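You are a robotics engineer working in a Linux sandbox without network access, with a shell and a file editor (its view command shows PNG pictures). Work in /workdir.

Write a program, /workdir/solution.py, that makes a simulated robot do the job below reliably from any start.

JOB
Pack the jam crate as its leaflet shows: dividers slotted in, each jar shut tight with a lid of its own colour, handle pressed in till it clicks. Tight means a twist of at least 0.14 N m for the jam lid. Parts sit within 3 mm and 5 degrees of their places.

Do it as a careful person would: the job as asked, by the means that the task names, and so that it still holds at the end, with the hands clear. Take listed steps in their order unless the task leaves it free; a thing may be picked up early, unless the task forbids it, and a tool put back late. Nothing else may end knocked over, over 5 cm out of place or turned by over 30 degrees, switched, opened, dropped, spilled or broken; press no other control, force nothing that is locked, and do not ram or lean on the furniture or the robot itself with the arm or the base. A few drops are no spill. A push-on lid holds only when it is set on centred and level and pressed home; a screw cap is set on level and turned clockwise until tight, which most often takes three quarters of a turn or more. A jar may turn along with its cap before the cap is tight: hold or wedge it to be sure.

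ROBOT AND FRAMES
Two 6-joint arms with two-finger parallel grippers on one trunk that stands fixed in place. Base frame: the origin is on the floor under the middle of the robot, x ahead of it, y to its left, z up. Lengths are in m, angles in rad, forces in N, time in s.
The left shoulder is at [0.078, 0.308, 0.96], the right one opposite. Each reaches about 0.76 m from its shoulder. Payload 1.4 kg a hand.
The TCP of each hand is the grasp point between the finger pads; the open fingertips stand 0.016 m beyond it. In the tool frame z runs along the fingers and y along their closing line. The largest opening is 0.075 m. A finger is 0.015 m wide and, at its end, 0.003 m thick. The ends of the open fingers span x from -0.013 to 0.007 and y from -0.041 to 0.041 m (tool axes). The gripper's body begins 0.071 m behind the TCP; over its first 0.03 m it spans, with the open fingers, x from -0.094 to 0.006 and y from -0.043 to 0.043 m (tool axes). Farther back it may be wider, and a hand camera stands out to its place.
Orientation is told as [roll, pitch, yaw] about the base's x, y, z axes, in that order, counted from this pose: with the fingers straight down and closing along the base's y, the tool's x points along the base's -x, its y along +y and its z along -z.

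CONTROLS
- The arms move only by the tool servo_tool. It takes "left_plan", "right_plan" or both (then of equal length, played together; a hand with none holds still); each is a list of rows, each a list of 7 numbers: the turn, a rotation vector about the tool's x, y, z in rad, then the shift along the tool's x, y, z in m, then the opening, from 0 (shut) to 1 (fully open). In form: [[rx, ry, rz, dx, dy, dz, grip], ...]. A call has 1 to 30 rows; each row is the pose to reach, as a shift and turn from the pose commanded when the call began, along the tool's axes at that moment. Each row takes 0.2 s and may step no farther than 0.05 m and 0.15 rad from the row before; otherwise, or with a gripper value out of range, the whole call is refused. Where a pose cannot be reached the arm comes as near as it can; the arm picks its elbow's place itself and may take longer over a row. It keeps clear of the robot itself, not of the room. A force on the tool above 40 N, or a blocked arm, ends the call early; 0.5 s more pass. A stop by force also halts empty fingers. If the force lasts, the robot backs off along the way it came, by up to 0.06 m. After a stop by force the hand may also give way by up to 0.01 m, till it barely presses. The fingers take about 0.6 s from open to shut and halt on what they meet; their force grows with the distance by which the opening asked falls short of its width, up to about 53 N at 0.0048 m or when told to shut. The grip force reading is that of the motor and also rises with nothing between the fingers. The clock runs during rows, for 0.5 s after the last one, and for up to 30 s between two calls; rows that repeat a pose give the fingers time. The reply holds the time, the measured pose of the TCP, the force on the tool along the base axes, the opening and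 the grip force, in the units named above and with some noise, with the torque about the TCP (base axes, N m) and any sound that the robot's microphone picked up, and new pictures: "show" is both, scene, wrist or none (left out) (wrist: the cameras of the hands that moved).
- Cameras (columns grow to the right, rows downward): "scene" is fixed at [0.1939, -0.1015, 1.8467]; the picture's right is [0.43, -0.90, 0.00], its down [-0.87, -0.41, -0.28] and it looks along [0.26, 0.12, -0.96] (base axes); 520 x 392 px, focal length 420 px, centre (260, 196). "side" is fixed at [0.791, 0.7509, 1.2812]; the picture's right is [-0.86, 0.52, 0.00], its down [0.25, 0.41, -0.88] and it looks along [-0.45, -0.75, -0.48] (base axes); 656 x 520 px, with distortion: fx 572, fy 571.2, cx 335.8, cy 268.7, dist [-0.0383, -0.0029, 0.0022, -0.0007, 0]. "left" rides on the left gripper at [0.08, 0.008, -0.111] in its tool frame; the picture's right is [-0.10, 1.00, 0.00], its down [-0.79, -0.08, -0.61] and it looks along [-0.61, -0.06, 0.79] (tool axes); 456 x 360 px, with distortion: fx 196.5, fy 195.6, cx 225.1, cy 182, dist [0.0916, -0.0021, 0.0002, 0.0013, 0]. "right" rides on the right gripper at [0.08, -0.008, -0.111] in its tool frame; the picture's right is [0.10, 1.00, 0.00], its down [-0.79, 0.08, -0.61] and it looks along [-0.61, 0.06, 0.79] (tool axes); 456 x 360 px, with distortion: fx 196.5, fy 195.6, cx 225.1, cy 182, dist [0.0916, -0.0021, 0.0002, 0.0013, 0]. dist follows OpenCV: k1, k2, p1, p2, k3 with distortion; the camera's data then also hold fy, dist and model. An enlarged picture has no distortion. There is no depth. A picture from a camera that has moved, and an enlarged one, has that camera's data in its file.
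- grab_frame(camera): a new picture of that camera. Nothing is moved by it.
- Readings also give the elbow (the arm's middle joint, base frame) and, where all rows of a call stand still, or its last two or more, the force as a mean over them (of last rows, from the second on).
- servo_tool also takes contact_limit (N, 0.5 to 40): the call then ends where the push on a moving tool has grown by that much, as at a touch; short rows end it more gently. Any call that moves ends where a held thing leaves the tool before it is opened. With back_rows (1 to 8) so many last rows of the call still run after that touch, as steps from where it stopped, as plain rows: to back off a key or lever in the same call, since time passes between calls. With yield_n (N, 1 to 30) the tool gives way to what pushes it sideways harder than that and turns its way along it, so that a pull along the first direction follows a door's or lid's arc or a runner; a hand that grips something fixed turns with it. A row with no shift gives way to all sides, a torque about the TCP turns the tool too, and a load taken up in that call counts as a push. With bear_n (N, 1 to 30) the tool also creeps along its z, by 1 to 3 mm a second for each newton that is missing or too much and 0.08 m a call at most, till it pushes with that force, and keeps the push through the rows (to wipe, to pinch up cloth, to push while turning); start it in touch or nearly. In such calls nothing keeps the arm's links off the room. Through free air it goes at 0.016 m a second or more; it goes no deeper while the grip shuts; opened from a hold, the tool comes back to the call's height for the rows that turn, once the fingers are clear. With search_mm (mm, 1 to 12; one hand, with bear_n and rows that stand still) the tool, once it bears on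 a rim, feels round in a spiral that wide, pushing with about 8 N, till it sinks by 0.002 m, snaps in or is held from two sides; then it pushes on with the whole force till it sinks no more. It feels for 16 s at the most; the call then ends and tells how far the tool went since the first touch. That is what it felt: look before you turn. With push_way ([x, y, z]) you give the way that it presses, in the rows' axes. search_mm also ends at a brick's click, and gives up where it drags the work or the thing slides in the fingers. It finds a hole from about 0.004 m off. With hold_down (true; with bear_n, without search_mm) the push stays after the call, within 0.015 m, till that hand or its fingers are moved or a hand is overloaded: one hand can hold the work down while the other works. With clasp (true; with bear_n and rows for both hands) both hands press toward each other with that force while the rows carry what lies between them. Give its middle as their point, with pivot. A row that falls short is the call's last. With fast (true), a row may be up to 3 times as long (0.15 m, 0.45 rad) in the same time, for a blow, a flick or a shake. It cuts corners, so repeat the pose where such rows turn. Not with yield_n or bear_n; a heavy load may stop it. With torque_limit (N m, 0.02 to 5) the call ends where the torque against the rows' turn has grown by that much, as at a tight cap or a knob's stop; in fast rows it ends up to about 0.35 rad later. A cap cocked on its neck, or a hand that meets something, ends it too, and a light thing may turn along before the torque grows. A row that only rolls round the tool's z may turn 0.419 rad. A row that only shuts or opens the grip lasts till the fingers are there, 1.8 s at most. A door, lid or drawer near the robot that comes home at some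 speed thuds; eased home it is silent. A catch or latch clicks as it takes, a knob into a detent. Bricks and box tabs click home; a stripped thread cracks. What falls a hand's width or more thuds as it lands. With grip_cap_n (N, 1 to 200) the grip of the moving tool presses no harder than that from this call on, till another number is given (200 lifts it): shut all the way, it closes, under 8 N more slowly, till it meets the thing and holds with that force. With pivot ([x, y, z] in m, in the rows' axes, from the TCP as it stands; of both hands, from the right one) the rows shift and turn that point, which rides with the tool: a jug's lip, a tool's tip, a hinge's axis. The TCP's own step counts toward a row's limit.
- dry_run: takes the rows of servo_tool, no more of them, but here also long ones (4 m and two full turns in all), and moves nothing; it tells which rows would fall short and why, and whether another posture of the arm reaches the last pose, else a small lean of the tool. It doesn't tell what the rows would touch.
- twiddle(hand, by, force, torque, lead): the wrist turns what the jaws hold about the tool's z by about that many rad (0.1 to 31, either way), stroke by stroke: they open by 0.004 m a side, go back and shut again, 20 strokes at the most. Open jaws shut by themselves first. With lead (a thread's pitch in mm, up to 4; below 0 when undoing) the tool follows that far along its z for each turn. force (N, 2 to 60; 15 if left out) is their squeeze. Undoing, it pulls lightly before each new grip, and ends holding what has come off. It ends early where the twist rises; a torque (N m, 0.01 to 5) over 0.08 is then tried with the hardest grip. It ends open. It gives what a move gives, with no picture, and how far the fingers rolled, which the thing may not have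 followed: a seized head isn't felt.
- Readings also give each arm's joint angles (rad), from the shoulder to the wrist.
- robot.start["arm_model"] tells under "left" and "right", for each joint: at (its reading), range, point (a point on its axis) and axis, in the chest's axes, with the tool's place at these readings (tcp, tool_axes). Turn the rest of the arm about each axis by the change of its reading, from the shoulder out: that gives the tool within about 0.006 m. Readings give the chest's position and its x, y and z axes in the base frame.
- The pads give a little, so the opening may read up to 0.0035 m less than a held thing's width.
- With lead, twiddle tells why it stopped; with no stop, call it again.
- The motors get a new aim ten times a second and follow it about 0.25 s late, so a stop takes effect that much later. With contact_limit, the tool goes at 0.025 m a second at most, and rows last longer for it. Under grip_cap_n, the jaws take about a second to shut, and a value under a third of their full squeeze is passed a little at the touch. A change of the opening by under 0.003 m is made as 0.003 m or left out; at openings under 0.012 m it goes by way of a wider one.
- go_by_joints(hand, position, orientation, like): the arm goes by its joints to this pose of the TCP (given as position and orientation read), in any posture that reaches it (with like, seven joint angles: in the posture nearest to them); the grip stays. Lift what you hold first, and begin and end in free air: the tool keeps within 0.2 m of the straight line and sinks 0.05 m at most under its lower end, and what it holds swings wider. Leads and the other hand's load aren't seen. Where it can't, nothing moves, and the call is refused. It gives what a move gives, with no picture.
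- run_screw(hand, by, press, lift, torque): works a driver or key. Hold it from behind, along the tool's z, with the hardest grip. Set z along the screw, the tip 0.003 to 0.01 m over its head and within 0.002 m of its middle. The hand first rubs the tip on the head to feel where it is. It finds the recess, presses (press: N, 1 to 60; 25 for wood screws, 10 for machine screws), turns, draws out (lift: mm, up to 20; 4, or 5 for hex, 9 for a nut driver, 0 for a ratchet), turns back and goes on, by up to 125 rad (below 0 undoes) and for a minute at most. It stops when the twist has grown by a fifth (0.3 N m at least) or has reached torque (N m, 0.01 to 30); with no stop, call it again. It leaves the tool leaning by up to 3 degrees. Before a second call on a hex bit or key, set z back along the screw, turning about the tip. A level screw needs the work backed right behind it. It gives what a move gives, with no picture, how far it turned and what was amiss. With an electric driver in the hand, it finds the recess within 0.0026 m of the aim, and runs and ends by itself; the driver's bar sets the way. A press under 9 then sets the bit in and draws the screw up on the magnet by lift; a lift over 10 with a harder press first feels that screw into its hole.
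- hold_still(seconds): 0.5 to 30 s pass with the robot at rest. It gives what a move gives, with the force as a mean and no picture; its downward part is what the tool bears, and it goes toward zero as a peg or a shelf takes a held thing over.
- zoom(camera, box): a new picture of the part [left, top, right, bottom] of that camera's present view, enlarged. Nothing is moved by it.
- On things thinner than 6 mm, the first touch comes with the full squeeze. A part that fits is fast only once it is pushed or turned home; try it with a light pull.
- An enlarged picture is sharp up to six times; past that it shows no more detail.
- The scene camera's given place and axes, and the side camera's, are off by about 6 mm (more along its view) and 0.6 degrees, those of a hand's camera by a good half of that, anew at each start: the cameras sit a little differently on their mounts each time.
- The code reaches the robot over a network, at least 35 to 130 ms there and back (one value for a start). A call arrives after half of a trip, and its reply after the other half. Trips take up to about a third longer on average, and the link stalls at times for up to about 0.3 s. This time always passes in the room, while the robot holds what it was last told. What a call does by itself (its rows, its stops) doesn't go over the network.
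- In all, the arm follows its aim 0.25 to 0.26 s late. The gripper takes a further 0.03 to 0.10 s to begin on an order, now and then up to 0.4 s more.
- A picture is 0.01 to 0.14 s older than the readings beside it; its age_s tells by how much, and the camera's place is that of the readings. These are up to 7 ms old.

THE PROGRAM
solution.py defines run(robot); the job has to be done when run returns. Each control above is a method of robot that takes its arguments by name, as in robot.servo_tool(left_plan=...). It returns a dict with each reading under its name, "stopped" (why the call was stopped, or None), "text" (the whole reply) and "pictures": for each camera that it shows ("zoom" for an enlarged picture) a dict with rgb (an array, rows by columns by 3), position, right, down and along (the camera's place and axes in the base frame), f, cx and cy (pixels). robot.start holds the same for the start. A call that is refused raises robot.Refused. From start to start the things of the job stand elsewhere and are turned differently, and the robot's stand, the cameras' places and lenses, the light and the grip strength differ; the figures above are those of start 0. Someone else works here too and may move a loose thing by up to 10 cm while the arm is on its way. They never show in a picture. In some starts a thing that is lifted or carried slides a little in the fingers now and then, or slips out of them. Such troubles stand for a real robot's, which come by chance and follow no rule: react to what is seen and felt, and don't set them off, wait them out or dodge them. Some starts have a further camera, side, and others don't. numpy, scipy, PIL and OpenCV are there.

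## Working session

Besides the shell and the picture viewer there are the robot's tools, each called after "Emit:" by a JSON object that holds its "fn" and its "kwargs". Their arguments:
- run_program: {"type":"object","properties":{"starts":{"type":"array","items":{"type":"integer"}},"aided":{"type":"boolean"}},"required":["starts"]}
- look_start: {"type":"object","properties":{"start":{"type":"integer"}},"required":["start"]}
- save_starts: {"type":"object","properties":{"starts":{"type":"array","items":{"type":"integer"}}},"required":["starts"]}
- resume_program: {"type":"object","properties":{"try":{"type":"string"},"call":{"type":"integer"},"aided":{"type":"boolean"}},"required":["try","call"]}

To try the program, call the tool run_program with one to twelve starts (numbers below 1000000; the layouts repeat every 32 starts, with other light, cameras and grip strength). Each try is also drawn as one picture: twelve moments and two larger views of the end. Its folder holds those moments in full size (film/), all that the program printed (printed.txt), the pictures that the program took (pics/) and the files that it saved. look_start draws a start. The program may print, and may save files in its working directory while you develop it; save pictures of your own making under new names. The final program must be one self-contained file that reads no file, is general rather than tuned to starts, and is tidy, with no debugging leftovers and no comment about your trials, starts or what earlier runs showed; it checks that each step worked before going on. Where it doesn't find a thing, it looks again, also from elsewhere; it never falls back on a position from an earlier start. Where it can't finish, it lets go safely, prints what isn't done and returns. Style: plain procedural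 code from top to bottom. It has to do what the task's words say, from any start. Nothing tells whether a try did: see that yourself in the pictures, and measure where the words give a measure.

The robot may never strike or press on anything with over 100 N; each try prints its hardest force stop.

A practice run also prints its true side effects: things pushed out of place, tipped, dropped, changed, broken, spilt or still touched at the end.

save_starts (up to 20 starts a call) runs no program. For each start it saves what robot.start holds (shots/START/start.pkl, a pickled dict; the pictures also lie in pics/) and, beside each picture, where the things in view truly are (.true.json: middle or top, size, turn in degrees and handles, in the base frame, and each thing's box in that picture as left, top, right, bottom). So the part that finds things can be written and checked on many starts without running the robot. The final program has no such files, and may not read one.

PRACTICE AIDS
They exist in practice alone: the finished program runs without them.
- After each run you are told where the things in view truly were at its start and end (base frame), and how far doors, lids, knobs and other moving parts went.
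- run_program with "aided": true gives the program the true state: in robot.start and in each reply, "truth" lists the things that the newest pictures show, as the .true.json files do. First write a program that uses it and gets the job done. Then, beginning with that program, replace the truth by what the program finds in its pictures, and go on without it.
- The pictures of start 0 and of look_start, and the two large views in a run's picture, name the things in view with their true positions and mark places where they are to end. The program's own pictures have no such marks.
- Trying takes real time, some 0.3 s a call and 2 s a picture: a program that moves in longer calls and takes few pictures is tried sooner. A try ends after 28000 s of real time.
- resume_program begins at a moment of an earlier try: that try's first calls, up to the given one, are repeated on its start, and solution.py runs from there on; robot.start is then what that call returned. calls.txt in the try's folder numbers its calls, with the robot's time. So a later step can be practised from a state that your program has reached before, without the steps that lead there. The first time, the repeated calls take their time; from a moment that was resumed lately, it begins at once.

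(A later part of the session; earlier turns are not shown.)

```bash
cd /workdir && wc -l src/*.py dev/*.py && cat build.py && cat src/a_base.py src/b_solids.py src/c_parts.py
```

```text
   84 src/a_base.py
  106 src/b_solids.py
   85 src/c_parts.py
  128 src/d_fit.py
   43 src/e_arm.py
  139 src/f_filter.py
  184 src/g_look.py
  157 src/h_move.py
   49 src/i_plan.py
  115 src/j_handle.py
   35 dev/bundle.py
   22 dev/e1.py
   38 dev/e2.py
   43 dev/e3.py
   37 dev/e4.py
   31 dev/e5.py
   20 dev/e6.py
   32 dev/e7.py
   49 dev/kin0.py
   78 dev/off.py
   74 dev/shapes.py
   51 dev/trace.py
 1600 total
import glob,sys
def core(): return '\n\n\n'.join(open(f).read().strip('\n') for f in sorted(glob.glob('/workdir/src/*.py')))+'\n'
if __name__=='__main__':
    s=core()
    for f in sys.argv[1:]: s+='\n\n'+open('/workdir/dev/'+f).read()
    open('/workdir/solution.py','w').write(s); compile(s,'solution.py','exec'); print(len(s.splitlines()),'lines')
"""Packs the jam crate: dividers, jars, lids and handle, in the order of the leaflet.

Every part is found by fitting the edges of its model to camera pictures. The fits feed one
Kalman filter that holds the poses of the parts, the cameras and the hands' true poses.
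Lengths are in m and angles in rad, unless a name or comment says mm.
"""
import itertools

import cv2
import numpy as np
from scipy.spatial.transform import Rotation

MM = 0.001
DEG = np.pi / 180
TABLE_Z = 0.74
HANDS = ("left", "right")
UP = np.array([0.0, 0.0, 1.0])
FINGERS_DOWN = np.diag([-1.0, 1.0, -1.0])


# ---------------------------------------------------------------- poses

def unit(v):
    return v / np.maximum(np.linalg.norm(v, axis=-1, keepdims=True), 1e-12)


def wrap(angle, period=2 * np.pi):
    return (angle + period / 2) % period - period / 2


def turn(vector):
    return Rotation.from_rotvec(vector).as_matrix()


def pose(rotation=np.eye(3), position=(0, 0, 0)):
    matrix = np.zeros(rotation.shape[:-2] + (4, 4))
    matrix[..., :3, :3], matrix[..., :3, 3], matrix[..., 3, 3] = rotation, position, 1
    return matrix


def shift(x=0.0, y=0.0, z=0.0):
    return pose(position=(x, y, z))


def upright(position, yaw=0.0):
    return pose(turn(yaw * UP), position)


def inverse(matrix):
    return pose(matrix[:3, :3].T, -matrix[:3, :3].T @ matrix[:3, 3])


def carry(matrix, points):
    """Points moved by a pose, or by each of many poses."""
    return points @ np.swapaxes(matrix[..., :3, :3], -1, -2) + (matrix[:3, 3] if matrix.ndim == 2 else matrix[:, None, :3, 3])


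def from_twist(twist):
    return pose(turn(twist[..., :3]), twist[..., 3:])


def to_twist(matrix):
    return np.concatenate([Rotation.from_matrix(matrix[..., :3, :3]).as_rotvec(), matrix[..., :3, 3]], -1)


def adjoint(matrix):
    """Carries a small twist (turn, shift) from the frame of matrix into its parent frame."""
    rotation = matrix[:3, :3]
    return np.block([[rotation, np.zeros((3, 3))], [np.cross(matrix[:3, 3], rotation.T).T, rotation]])


def yaw_of(matrix):
    return np.arctan2(matrix[1, 0], matrix[0, 0])


def tilt_of(matrix):
    return np.arccos(np.clip(matrix[2, 2], -1, 1))


def tool_pose(position, yaw=0.0, pitch=0.0):
    """The fingers point down, leaning by pitch toward the heading yaw; the camera trails behind."""
    return pose(turn(yaw * UP) @ turn([0, -pitch, 0]) @ FINGERS_DOWN, position)


# ---------------------------------------------------------------- models made of convex solids

def solid(rings, colour, crease=0.5, weight=1.0, opaque=True, spacing=6 * MM):
    """A convex solid lofted through rings of corners (mm), with sample points on its edges.

    An edge counts with weight where it is an outline, and with crease where both its faces show.
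    """
    rings = np.array(rings, float) * MM
    ahead = np.roll(rings, -1, 1)
    middle = rings.mean((0, 1))
    along = ahead - rings
    sides = unit(np.cross(along[:-1] + along[1:], rings[1:] - rings[:-1]))
    cap = unit(np.cross(rings[0] - rings[0].mean(0), along[0]).sum(0))
    faces = np.concatenate([np.broadcast_to(cap, rings[:1].shape), sides, np.broadcast_to(cap, rings[:1].shape)])
    on_face = np.concatenate([rings[:1], rings[:-1], rings[-1:]])
    faces = faces * np.sign(((on_face - middle) * faces).sum(-1, keepdims=True))
    groups = [(rings, ahead, faces[:-1], faces[1:]), (rings[:-1], rings[1:], faces[1:-1], np.roll(faces[1:-1], 1, 1))]
    start, end, first, second = (np.concatenate([g[k].reshape(-1, 3) for g in groups]) for k in range(4))
    counts = np.maximum(1, np.linalg.norm(end - start, axis=1) / spacing + 0.37).astype(int)
    edge = np.repeat(np.arange(len(counts)), counts)
    share = np.concatenate([(np.arange(n) + 0.5) / n for n in counts])[:, None]
    planes = np.c_[faces.reshape(-1, 3), (faces * on_face).sum(-1).ravel()]
    sharp = (first * second).sum(1)[edge] < 0.8
    return {"point": start[edge] + share * (end - start)[edge], "tangent": unit(end - start)[edge],
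            "first": first[edge], "second": second[edge], "crease": crease * sharp,
            "weight": np.full(len(edge), weight), "colour": np.tile(np.log(np.add(colour, 15.0)), (len(edge), 1)),
            "planes": np.unique(planes.round(7), axis=0), "corners": rings.reshape(-1, 3), "opaque": opaque}


def moved(solids, matrix):
    """Copies of solids at another pose."""
    copies = []
    for part in solids:
        copy = dict(part, point=carry(matrix, part["point"]), corners=carry(matrix, part["corners"]))
        copy.update({key: part[key] @ matrix[:3, :3].T for key in ("tangent", "first", "second")})
        normals = part["planes"][:, :3] @ matrix[:3, :3].T
        copies.append(dict(copy, planes=np.c_[normals, part["planes"][:, 3] + normals @ matrix[:3, 3]]))
    return copies


def depth_outside(part, points):
    """How far points lie outside a solid (below zero inside it)."""
    return (points @ part["planes"][:, :3].T - part["planes"][:, 3]).max(-1)


def assemble(solids):
    """Joins solids to a model, leaving out the edges that are buried or lie in flush joints."""
    keys = ("point", "tangent", "first", "second", "crease", "weight", "colour")
    model = {key: np.concatenate([part[key] for part in solids]) for key in keys}
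    first, second = model["first"], model["second"]
    owner = np.repeat(np.arange(len(solids)), [len(part["point"]) for part in solids])

    def filled(offset):
        probe = model["point"] + 0.1 * MM * offset
        return np.any([(depth_outside(part, probe) < 0) & (owner != k) & part["opaque"]
                       for k, part in enumerate(solids)], axis=0)

    past_first, past_second = (filled(unit(a - b * (a * b).sum(1, keepdims=True)) - 0.3 * b)
                               for a, b in ((second, first), (first, second)))
    beyond = filled(first + second)
    keep = (past_first == beyond) & ~past_second | (past_second == beyond) & ~past_first
    model["hollow"] = beyond
    model = {key: value[keep] for key, value in model.items()}
    model["solids"] = solids
    model["corners"] = np.concatenate([part["corners"] for part in solids])
    return model


def slab(outline, axis, low, high, colour, **look):
    """A flat outline drawn out along an axis from low to high."""
    return solid([np.insert(np.array(outline, float), axis, level, axis=1) for level in (low, high)], colour, **look)


def block(xs, ys, zs, colour, **look):
    return slab([(xs[0], ys[0]), (xs[1], ys[0]), (xs[1], ys[1]), (xs[0], ys[1])], 2, *zs, colour, **look)


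def circle(radius, count=40):
    angles = np.arange(count) * 2 * np.pi / count
    return radius * np.c_[np.cos(angles), np.sin(angles)]


def rounded_square(half, radius):
    angles = (np.arange(4)[:, None] + np.linspace(0, 1, 4)).ravel() * np.pi / 2
    centres = np.repeat([(1, 1), (-1, 1), (-1, -1), (1, -1)], 4, axis=0) * (half - radius)
    return centres + radius * np.c_[np.cos(angles), np.sin(angles)]


def stack(levels, colour, **look):
    """A solid through (outline, height) levels."""
    return solid([np.insert(outline, 2, height, axis=1) for outline, height in levels], colour, **look)


def patch(outline, height, colour, **look):
    """A level patch of colour: so thin and so undercut that its whole border is an outline."""
    return stack([(outline * 0.01, height - 0.02), (outline, height)], colour, **look)


def ray_span(part, origins, directions):
    """Where rays enter and leave a solid; they miss it where the first exceeds the second."""
    normals, offsets = part["planes"][:, :3], part["planes"][:, 3]
    rate = directions @ normals.T
    reach = (offsets - origins @ normals.T) / np.where(np.abs(rate) < 1e-12, 1e-12, rate)
    return np.where(rate < 0, reach, -np.inf).max(-1), np.where(rate >= 0, reach, np.inf).min(-1)


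# ---------------------------------------------------------------- the parts (models in mm, origin under the middle)

MAT, PINE, BIRCH, WALNUT = (85, 105, 145), (205, 160, 100), (215, 190, 130), (130, 80, 55)
GREY, STEEL, WHITE, BLACK = (125, 120, 100), (200, 200, 200), (240, 240, 240), (25, 25, 27)
JAMS = {"red": (170, 45, 50), "orange": (215, 125, 50), "purple": (75, 55, 75)}
CLOTHS = {"red": (190, 70, 75), "orange": (220, 150, 70), "purple": (125, 85, 160)}
FLOOR_Z, WALL_Z, SOCKET_Z = 4 * MM, 40 * MM, 33.8 * MM
DIVIDER_HEIGHT, JAR_HEIGHT, LID_HEIGHT, BAR_Z = 34 * MM, 66 * MM, 14 * MM, 108.2 * MM
RACK_PLACES = {"short divider 1": shift(0, 80 * MM, 6 * MM), "short divider 2": shift(0, 40 * MM, 6 * MM),
               "long divider": shift(0, 0, 6 * MM), "handle": shift(0, -46 * MM, 6 * MM)}


def crate_solids():
    solids = [block((-90.6, 90.6), (-62.5, 62.5), (0, 4), PINE)]
    steel = {"colour": STEEL, "crease": 0.3, "weight": 0.5}
    for s in (1, -1):
        solids += [block((-90.6, 90.6), (s * 57.4, s * 62.5), (4, 40), PINE),
                   block((s * 85.6, s * 90.6), (-57.4, 57.4), (4, 40), PINE),
                   block((s * 98.1, s * 100.6), (-13, 13), (12, 33.8), **steel)]
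        solids += [block(xs, (s * 55.4, s * 57.4), (4, 40), PINE)
                   for xs in ((-85.6, -30.85), (-26.15, 26.15), (30.85, 85.6))]
        for t in (1, -1):
            solids += [block((s * 83.6, s * 85.6), (t * 2.35, t * 55.4), (4, 40), PINE),
                       block((s * 90.6, s * 98.1), (t * 10.5, t * 13), (12, 33.8), **steel)]
    return solids


def short_divider_solids():
    wing = np.array([(2.45, 0), (53.95, 0), (56.7, 2.75), (56.7, 34), (3.95, 34), (2.45, 31)])
    return [slab(wing * (s, 1), 1, -2, 2, BIRCH) for s in (1, -1)] + [block((-2.45, 2.45), (-2, 2), (0, 16.5), BIRCH)]


def long_divider_solids():
    wing = np.array([(30.95, 0), (82.25, 0), (85, 2.75), (85, 34), (30.95, 34)])
    solids = [block((-26.05, 26.05), (-2, 2), (0, 34), BIRCH)]
    for s in (1, -1):
        solids += [slab(wing * (s, 1), 1, -2, 2, BIRCH), block((s * 26.05, s * 30.95), (-2, 2), (17.5, 34), BIRCH)]
    return solids


def handle_solids():
    legs = [block((s * 91.6, s * 97.1), (-9.8, 9.8), (0, 120), WALNUT) for s in (1, -1)]
    return legs + [slab(circle(6.9, 24) + (0, BAR_Z / MM), 0, -91.6, 91.6, WALNUT)]


def rack_solids():
    solids = [block((-49.8, 49.8), (-16, 96), (0, 6), GREY), block((-104, 104), (-61.6, -16), (0, 6), GREY)]
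    for s in (1, -1):
        solids += [block((-34.8, 34.8), (y + s * 2.3, y + s * 8.3), (6, 16), GREY) for y in (0, 40, 80)]
        solids += [block((x - 5.8, x + 5.8), (s * 10.3 - 46, s * 15.6 - 46), (6, 16.5), GREY) for x in (-94.35, 94.35)]
    return solids


def jar_solids(colour):
    jam, filling, glass = np.array(JAMS[colour]), rounded_square(22.85, 8.5), rounded_square(24.9, 8.9)
    return [stack([(filling * 0.995, 5.8), (filling * 0.995, 45.9)], 0.8 * jam + 0.1 * np.array(MAT), crease=0, weight=0.5),
            patch(filling, 46.2, 1.15 * jam + 15, spacing=3 * MM),
            stack([(glass, 2), (glass, 42)], MAT, crease=0, weight=0.3, opaque=False),
            stack([(glass, 0), (glass, 48), (0.75 * glass, 52)], MAT, crease=0, weight=0, opaque=False),
            stack([(circle(16.9), 52), (circle(16.9), 65.7)], (150, 150, 150), crease=0, weight=0),
            patch(circle(17), 66, WHITE), patch(circle(15.1), 66.2, 0.5 * jam + 40)]


def lid_solids(colour):
    cloth = np.array(CLOTHS[colour])
    return [stack([(circle(19.85), 0.3), (circle(19.85), 13.2)], 0.7 * cloth ** 2 / cloth.max(), crease=0),
            patch(circle(19.35), 14, 0.7 * cloth + 70, weight=0.7)]


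def finger_solids(opening):
    """Both fingers in the tool's frame, their pads that far (m) apart."""
    sections = ((16, 3.1, -7.3, 5.1, 0.45), (-12.1, 7.7, -26.1, 5.8, 0), (-32, 15.9, -44, 6, 0), (-55, 25.4, -94, 6, 0))
    rings = np.array([[(front, inner, z), (front, outer, z), (back, 3, z), (back, inner, z)]
                      for z, outer, back, front, inner in sections]) + (0, opening / MM / 2, 0)
    return [solid(rings[k:k + 2] * (1, s, 1), BLACK, crease=0, weight=weight, spacing=2 * MM)
            for s in (1, -1) for k, weight in enumerate((1, 1, 0))]


def solids_of(name):
    """Names start with the kind of part; those of jars and lids go on with their colour."""
    kind, *rest = name.split()
    if kind in ("jar", "lid"):
        return (jar_solids if kind == "jar" else lid_solids)(rest[0])
    return {"crate": crate_solids, "rack": rack_solids, "handle": handle_solids,
            "short": short_divider_solids, "long": long_divider_solids}[kind]()
```

```bash
cd /workdir && cat src/d_fit.py src/e_arm.py src/f_filter.py
```

```text
# ---------------------------------------------------------------- fitting a model's edges to a picture

def project(view, points):
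    """Pixel places of points given in the camera's frame."""
    return points[..., :2] / np.maximum(points[..., 2:], 1e-4) * view["f"] + view["centre"]


def sample(image, places):
    places = places.astype(np.float32)
    return cv2.remap(image, places[..., 0], places[..., 1], cv2.INTER_LINEAR, borderMode=cv2.BORDER_REPLICATE)


def visible_edges(view, model, placed, others):
    """The edge points of a model that show, each with the change of colour expected across it.

    placed is the model's pose in the camera's frame, others lists (model, pose) of the things around.
    """
    eye = inverse(placed)[:3, 3]
    ray = model["point"] - eye
    front, back = (ray * model["first"]).sum(1) < 0, (ray * model["second"]).sum(1) < 0
    outline = (front != back) & ~model["hollow"]
    weight = np.where(outline, model["weight"], model["crease"]) * (front | back)
    points = carry(placed, model["point"])
    places = project(view, points)
    inside = ((places > 4) & (places < np.array(view["image"].shape[1::-1]) - 5)).all(1)
    index = np.flatnonzero((weight > 0) & inside & (points[:, 2] > 0.02))
    outward = unit(model["first"] + model["second"])[index]
    behind = np.tile(np.log(np.add(MAT, 15.0)), (len(index), 1))
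    nearest = np.full(len(index), np.inf)
    seen = np.ones(len(index), bool)
    probe = carry(placed, model["point"][index] + 0.3 * MM * outward)
    for thing, where in [(model, placed)] + others:
        to_thing = inverse(where)
        for part in thing["solids"]:
            box = project(view, carry(where, part["corners"]))
            near = np.flatnonzero(((places[index] > box.min(0) - 6) & (places[index] < box.max(0) + 6)).all(1))
            if not part["opaque"] or not len(near):
                continue
            for offset in [0.0] if thing is model else [0.0, 1.5 * MM, -1.5 * MM]:
                rays = (probe[near] + offset * outward[near] @ placed[:3, :3].T) @ where[:3, :3]
                enter, leave = ray_span(part, to_thing[:3, 3], rays)
                hit = (enter < leave) & (leave > 0)
                seen[near] &= ~(hit & (enter < (0.993 if thing is model else 0.97)))
                closer = near[hit & (enter < nearest[near]) & (offset == 0)]
                nearest[closer], behind[closer] = enter[np.searchsorted(near, closer)], part["colour"][0]
    contrast = (behind - model["colour"][index]) * outline[index, None]
    contrast = contrast - 0.7 * contrast.mean(1, keepdims=True)
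    signed = np.linalg.norm(contrast, axis=1) > 0.2
    weight = np.where(signed, weight[index], np.minimum(weight[index], 0.5))
    return index[seen], (unit(contrast) * signed[:, None])[seen], weight[seen]


def edge_candidates(view, places, normals, cues, reach):
    """Offsets (px) and strengths of the likeliest picture edges along each normal."""
    steps = np.arange(-reach - 2, reach + 3)
    line = places[:, None] + steps[:, None] * normals[:, None]
    sideways = 1.5 * normals[:, None, ::-1] * [-1, 1]
    strips = [sample(view["image"], line + k * sideways) for k in (-1, 0, 1)]
    profile = sum(strips) / 3
    slope = np.linalg.norm(profile[:, 2:] - profile[:, :-2], axis=2)
    before, here, after = slope[:, :-2], slope[:, 1:-1], slope[:, 2:]
    askew = np.linalg.norm(strips[2] - strips[0], axis=2)[:, 2:-2]
    jump = np.log((profile[:, 4:] + 15) / (profile[:, :-4] + 15))
    strength = np.where(cues.any(1)[:, None], (jump * cues[:, None]).sum(2) / 0.16, np.linalg.norm(jump, axis=2) / 0.25)
    strength = np.tanh(strength - 0.2) * ((here >= before) & (here > after) & (here > askew) & (here > 4))
    offsets = steps[2:-2] + 0.5 * (before - after) / np.minimum(before - 2 * here + after, -1e-6)
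    best = np.argsort(-strength, axis=1)[:, :3 + reach // 8]
    return np.take_along_axis(offsets, best, 1), np.take_along_axis(strength, best, 1).clip(0)


def edge_equations(view, model, placed, index):
    """Pixel places and outward normals of edge points, and how a twist of the model moves them."""
    points = model["point"][index]
    seen = carry(placed, points)
    places = project(view, seen)
    tangent = unit(project(view, carry(placed, points + 1e-4 * model["tangent"][index])) - places)
    normals = tangent[:, ::-1] * [-1, 1]
    pull = np.c_[normals, -(normals * seen[:, :2]).sum(1) / seen[:, 2]] * view["f"] / seen[:, 2:] @ placed[:3, :3]
    sign = np.where((pull * (model["first"] + model["second"])[index]).sum(1) < 0, -1.0, 1.0)[:, None]
    return places, normals * sign, np.c_[np.cross(points, pull), pull] * sign


def best_match(rows, offsets, strengths, trust, starts, widths, origin):
    """Robust least squares from many starts at once; origin is where the prior is centred."""
    states = starts
    for width in widths:
        error = offsets - (states @ rows.T)[..., None]
        match = strengths * np.exp(-0.5 * (error / width) ** 2)
        chosen = match.argmax(2)[..., None]
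        weights = np.take_along_axis(match, chosen, 2)[..., 0] * trust
        error = np.take_along_axis(error, chosen, 2)[..., 0]
        scores = weights.sum(1) - 0.5 * ((states - origin) ** 2).sum(1)
        weighted = rows.T * (weights / max(1.0, width / 2) ** 2)[:, None]
        information = weighted @ rows
        states = states + np.linalg.solve(information + np.eye(6), weighted @ error[..., None] - (states - origin)[..., None])[..., 0]
    best = scores.argmax()
    return states[best], information[best], weights[best]


def fit_model(view, model, placed, covariance, others):
    """Fits a model whose pose in the camera's frame is known up to a twist of that covariance.

    Returns the twist found, its information matrix and the share of the edges that agree with it.
    """
    values, vectors = np.linalg.eigh(covariance)
    basis = vectors * np.sqrt(values.clip(1e-12))
    random = np.random.default_rng(0)
    state = np.zeros(6)
    for spread in (1.0, 0.4, 0.1, 0.0):
        now = placed @ from_twist(basis @ state)
        index, cues, weight = visible_edges(view, model, now, others)
        if len(index) < 8:
            return np.zeros(6), np.zeros((6, 6)), 0.0
        places, normals, rows = edge_equations(view, model, now, index)
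        rows = rows @ basis
        doubt = spread * np.percentile(np.linalg.norm(rows, axis=1), 80)
        offsets, strengths = edge_candidates(view, places, normals, cues, int(min(4 + 3 * doubt, 70)))
        fine = max(1.0, 0.25 * MM * view["f"] / np.median(carry(now, model["point"][index])[:, 2]))
        starts = random.normal(size=(int(min(1 + 25 * doubt, 160)), 6)) * spread
        starts[0] = 0
        widths = np.geomspace(max(fine, doubt / 2.5), fine * (1 + spread), 9)
        trust = weight / fine ** 2 * min(0.5, 50 / weight.sum())
        step, information, agreed = best_match(rows, offsets, strengths, trust, starts, widths, -state)
        state = state + step
    to_state = np.linalg.inv(basis)
    return basis @ state, to_state.T @ information @ to_state, agreed.sum() / trust.sum()




# ---------------------------------------------------------------- the arms' kinematics

ARM_FOOT = {"left": shift(0.06, 0.3, 0.96), "right": shift(0.06, -0.3, 0.96)}
JOINT_POINTS = np.array([[0, 0, 0], [0.02, 0, 0], [0.02, 0, 0.264], [0.265, 0, 0.324], [0.265, 0, 0.25], [0.265, 0, 0.25]])
JOINT_AXES = np.eye(3)[[2, 1, 1, 1, 0, 2]]
WRIST_TO_TCP = np.array([0.044, 0, 0.1663])
JOINT_LOW = np.array([-2.5, -1.54, -1.33, -3.1, -1.53, -2.06])
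JOINT_HIGH = np.array([2.5, 2.06, 1.48, -0.035, 1.53, 2.06])


def arm_pose(joints):
    """The tool's pose over the arm's foot, for one set of joint angles or many."""
    frame = np.eye(4)
    for angle, point, axis in zip(joints.T, JOINT_POINTS, JOINT_AXES):
        rotation = turn(np.multiply.outer(angle, axis))
        frame = frame @ pose(rotation, point - rotation @ point)
    return frame @ pose(FINGERS_DOWN, JOINT_POINTS[5] + FINGERS_DOWN @ WRIST_TO_TCP)


def arm_jacobian(joints):
    """The tool's pose, and the twist that each joint gives it."""
    tools = arm_pose(joints + 1e-5 * np.eye(7, 6, -1))
    return tools[0], to_twist(inverse(tools[0]) @ tools[1:]).T / 1e-5


def arm_joints(tools):
    """Joint angles for one tool pose or many; out of reach, the elbow's angle passes its limit."""
    wrist = tools[..., :3, 3] - tools[..., :3, :3] @ WRIST_TO_TCP
    swing = np.arctan2(wrist[..., 1], wrist[..., 0])
    local = np.swapaxes(turn(swing[..., None] * UP), -1, -2) @ tools[..., :3, :3] @ FINGERS_DOWN
    lean = np.arctan2(local[..., 0, 2], local[..., 2, 2])
    roll = -np.arcsin(local[..., 1, 2].clip(-1, 1))
    spin = np.arctan2(local[..., 1, 0], local[..., 1, 1])
    upper, fore, drop = np.linalg.norm(np.diff(JOINT_POINTS[1:5], axis=0), axis=1)
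    out = np.hypot(wrist[..., 0], wrist[..., 1]) + drop * np.sin(lean) - JOINT_POINTS[1, 0]
    high = wrist[..., 2] + drop * np.cos(lean)
    cosine = (out ** 2 + high ** 2 - upper ** 2 - fore ** 2) / (2 * upper * fore)
    bend = np.arccos(cosine.clip(-1, 1)) - np.maximum(cosine - 1, 0)
    shoulder = np.arctan2(out, high) - np.arctan2(fore * np.sin(bend), upper + fore * np.cos(bend))
    elbow = bend - np.arctan2(*(JOINT_POINTS[3] - JOINT_POINTS[2])[::2])
    return np.stack([swing, shoulder, elbow, lean - shoulder - elbow, roll, spin], -1)
# ---------------------------------------------------------------- what is known: a tree of frames under one Kalman filter

frames = {}
models = {}
readings = {}
notes = {}
covariance = np.zeros((180, 180))
HAND_DRIFT = np.array([0.4 * DEG, 0.5 * DEG, 0.3 * DEG, 2 * MM, 2 * MM, 2 * MM])


def spread(tilt, yaw, level, height):
    """Standard deviations of a pose, from degrees and mm."""
    return np.array([tilt * DEG, tilt * DEG, yaw * DEG, level * MM, level * MM, height * MM])


def locate(name):
    """A frame's pose in the base frame, and the twist that each of the filter's states gives it."""
    if name is None:
        return np.eye(4), np.zeros((6, len(covariance)))
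    frame = frames[name]
    above, effect = locate(frame["parent"])
    local, own = arm_jacobian(frame["read"] + frame["offsets"]) if "offsets" in frame else (frame["pose"], np.eye(6))
    effect = adjoint(inverse(local)) @ effect
    effect[:, frame["slot"]] = own
    return above @ local, effect


def relative(name, base):
    (matrix, effect), (base_matrix, base_effect) = locate(name), locate(base)
    matrix = inverse(base_matrix) @ matrix
    return matrix, effect - adjoint(inverse(matrix)) @ base_effect


def place(name, base=None):
    return relative(name, base)[0]


def loosen(name, doubt):
    """Lets a frame have moved by about this twist, given along the base axes."""
    slot, axes = frames[name]["slot"], np.kron(np.eye(2), place(name)[:3, :3].T)
    covariance[slot, slot] += axes * doubt ** 2 @ axes.T


def set_frame(name, parent, local, doubt):
    """Starts the estimate of a frame afresh."""
    frame = frames.setdefault(name, {"slot": slice(6 * len(frames), 6 * len(frames) + 6)})
    frame.update(parent=parent, pose=local)
    covariance[frame["slot"]] = covariance[:, frame["slot"]] = 0
    loosen(name, doubt)


def attach(name, parent):
    """From now on the frame rides with another parent."""
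    local, effect = relative(name, parent)
    frames[name].update(parent=parent, pose=local)
    covariance[frames[name]["slot"]] = effect @ covariance
    covariance[:, frames[name]["slot"]] = covariance @ effect.T


def lay_down(name, parent, local, doubt):
    """A frame comes to rest on a level support: only the errors of its level place and its yaw carry over."""
    attach(name, parent)
    frames[name]["pose"] = local
    slot, axes = frames[name]["slot"], np.kron(np.eye(2), place(name)[:3, :3].T)
    level = axes * (0, 0, 1, 1, 1, 0) @ axes.T
    covariance[slot] = level @ covariance[slot]
    covariance[:, slot] = covariance[:, slot] @ level.T
    loosen(name, doubt)


def correct(effect, information, pull, final=True):
    """Takes in a measured twist, given as its information matrix and that matrix times the twist."""
    shared = covariance @ effect.T
    gain = shared @ np.linalg.inv(np.eye(len(effect)) + information @ effect @ shared)
    change = gain @ pull
    for frame in frames.values():
        if "offsets" in frame:
            frame["offsets"] = frame["offsets"] + change[frame["slot"]]
        else:
            frame["pose"] = frame["pose"] @ from_twist(change[frame["slot"]])
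    if final:
        covariance[:] -= gain @ information @ shared.T
        covariance[:] = (covariance + covariance.T) / 2


def assume(name, base, local, doubt):
    """Takes in that a frame lies at this pose from base, to within doubt along its own axes."""
    now, effect = relative(name, base)
    correct(effect, np.diag(doubt ** -2.0), to_twist(inverse(now) @ local) / doubt ** 2)


def note_tool(hand, tool):
    """Takes in a tool pose as the motors read it; the hand's own error changes as the arm moves."""
    arm, frame = frames[hand + " joints"], frames[hand]
    joints = arm_joints(inverse(ARM_FOOT[hand]) @ tool)
    kept = np.exp(-0.5 * np.linalg.norm(joints - arm["read"]))
    arm["read"] = joints
    frame["pose"] = from_twist(kept * to_twist(frame["pose"]))
    covariance[frame["slot"]] *= kept
    covariance[:, frame["slot"]] *= kept
    covariance[frame["slot"], frame["slot"]] += np.diag((1 - kept ** 2) * HAND_DRIFT ** 2)


def read_tool(reply, hand):
    rotation = Rotation.from_euler("xyz", reply[hand + "_orientation"]).as_matrix()
    return pose(rotation @ FINGERS_DOWN, reply[hand + "_position"])


def note(reply):
    """Takes in the readings of a move and hands the reply on."""
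    readings.update(reply)
    for hand in HANDS:
        note_tool(hand, read_tool(reply, hand))
    return reply


def camera_pose(picture):
    left, _, right = np.linalg.svd(np.transpose([picture[axis] for axis in ("right", "down", "along")]))
    return pose(left @ right, picture["position"])


def set_up_frames(start):
    for table in (frames, models, readings, notes):
        table.clear()
    readings.update(start)
    notes.update({hand + " opening": start[hand + "_grip_width"] for hand in HANDS}, racked=list(RACK_PLACES), slotted={})
    for camera, picture in start["pictures"].items():
        if camera in HANDS:
            tool = read_tool(start, camera)
            mount = inverse(tool) @ camera_pose(picture)
            set_frame(camera + " foot", None, ARM_FOOT[camera], spread(1.5, 1.5, 6, 6))
            set_frame(camera + " joints", camera + " foot", np.eye(4), np.full(6, 2.5 * DEG))
            frames[camera + " joints"].update(read=arm_joints(inverse(ARM_FOOT[camera]) @ tool), offsets=np.zeros(6))
            set_frame(camera, camera + " joints", np.eye(4), HAND_DRIFT)
            set_frame(camera + " camera", camera, mount, spread(0.3, 0.3, 3, 3))
            frames[camera + " camera"].update(mount=mount, lens=picture)
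        else:
            set_frame(camera + " camera", None, camera_pose(picture), spread(0.6, 0.6, 6, 12))
            frames[camera + " camera"].update(lens=picture)
```

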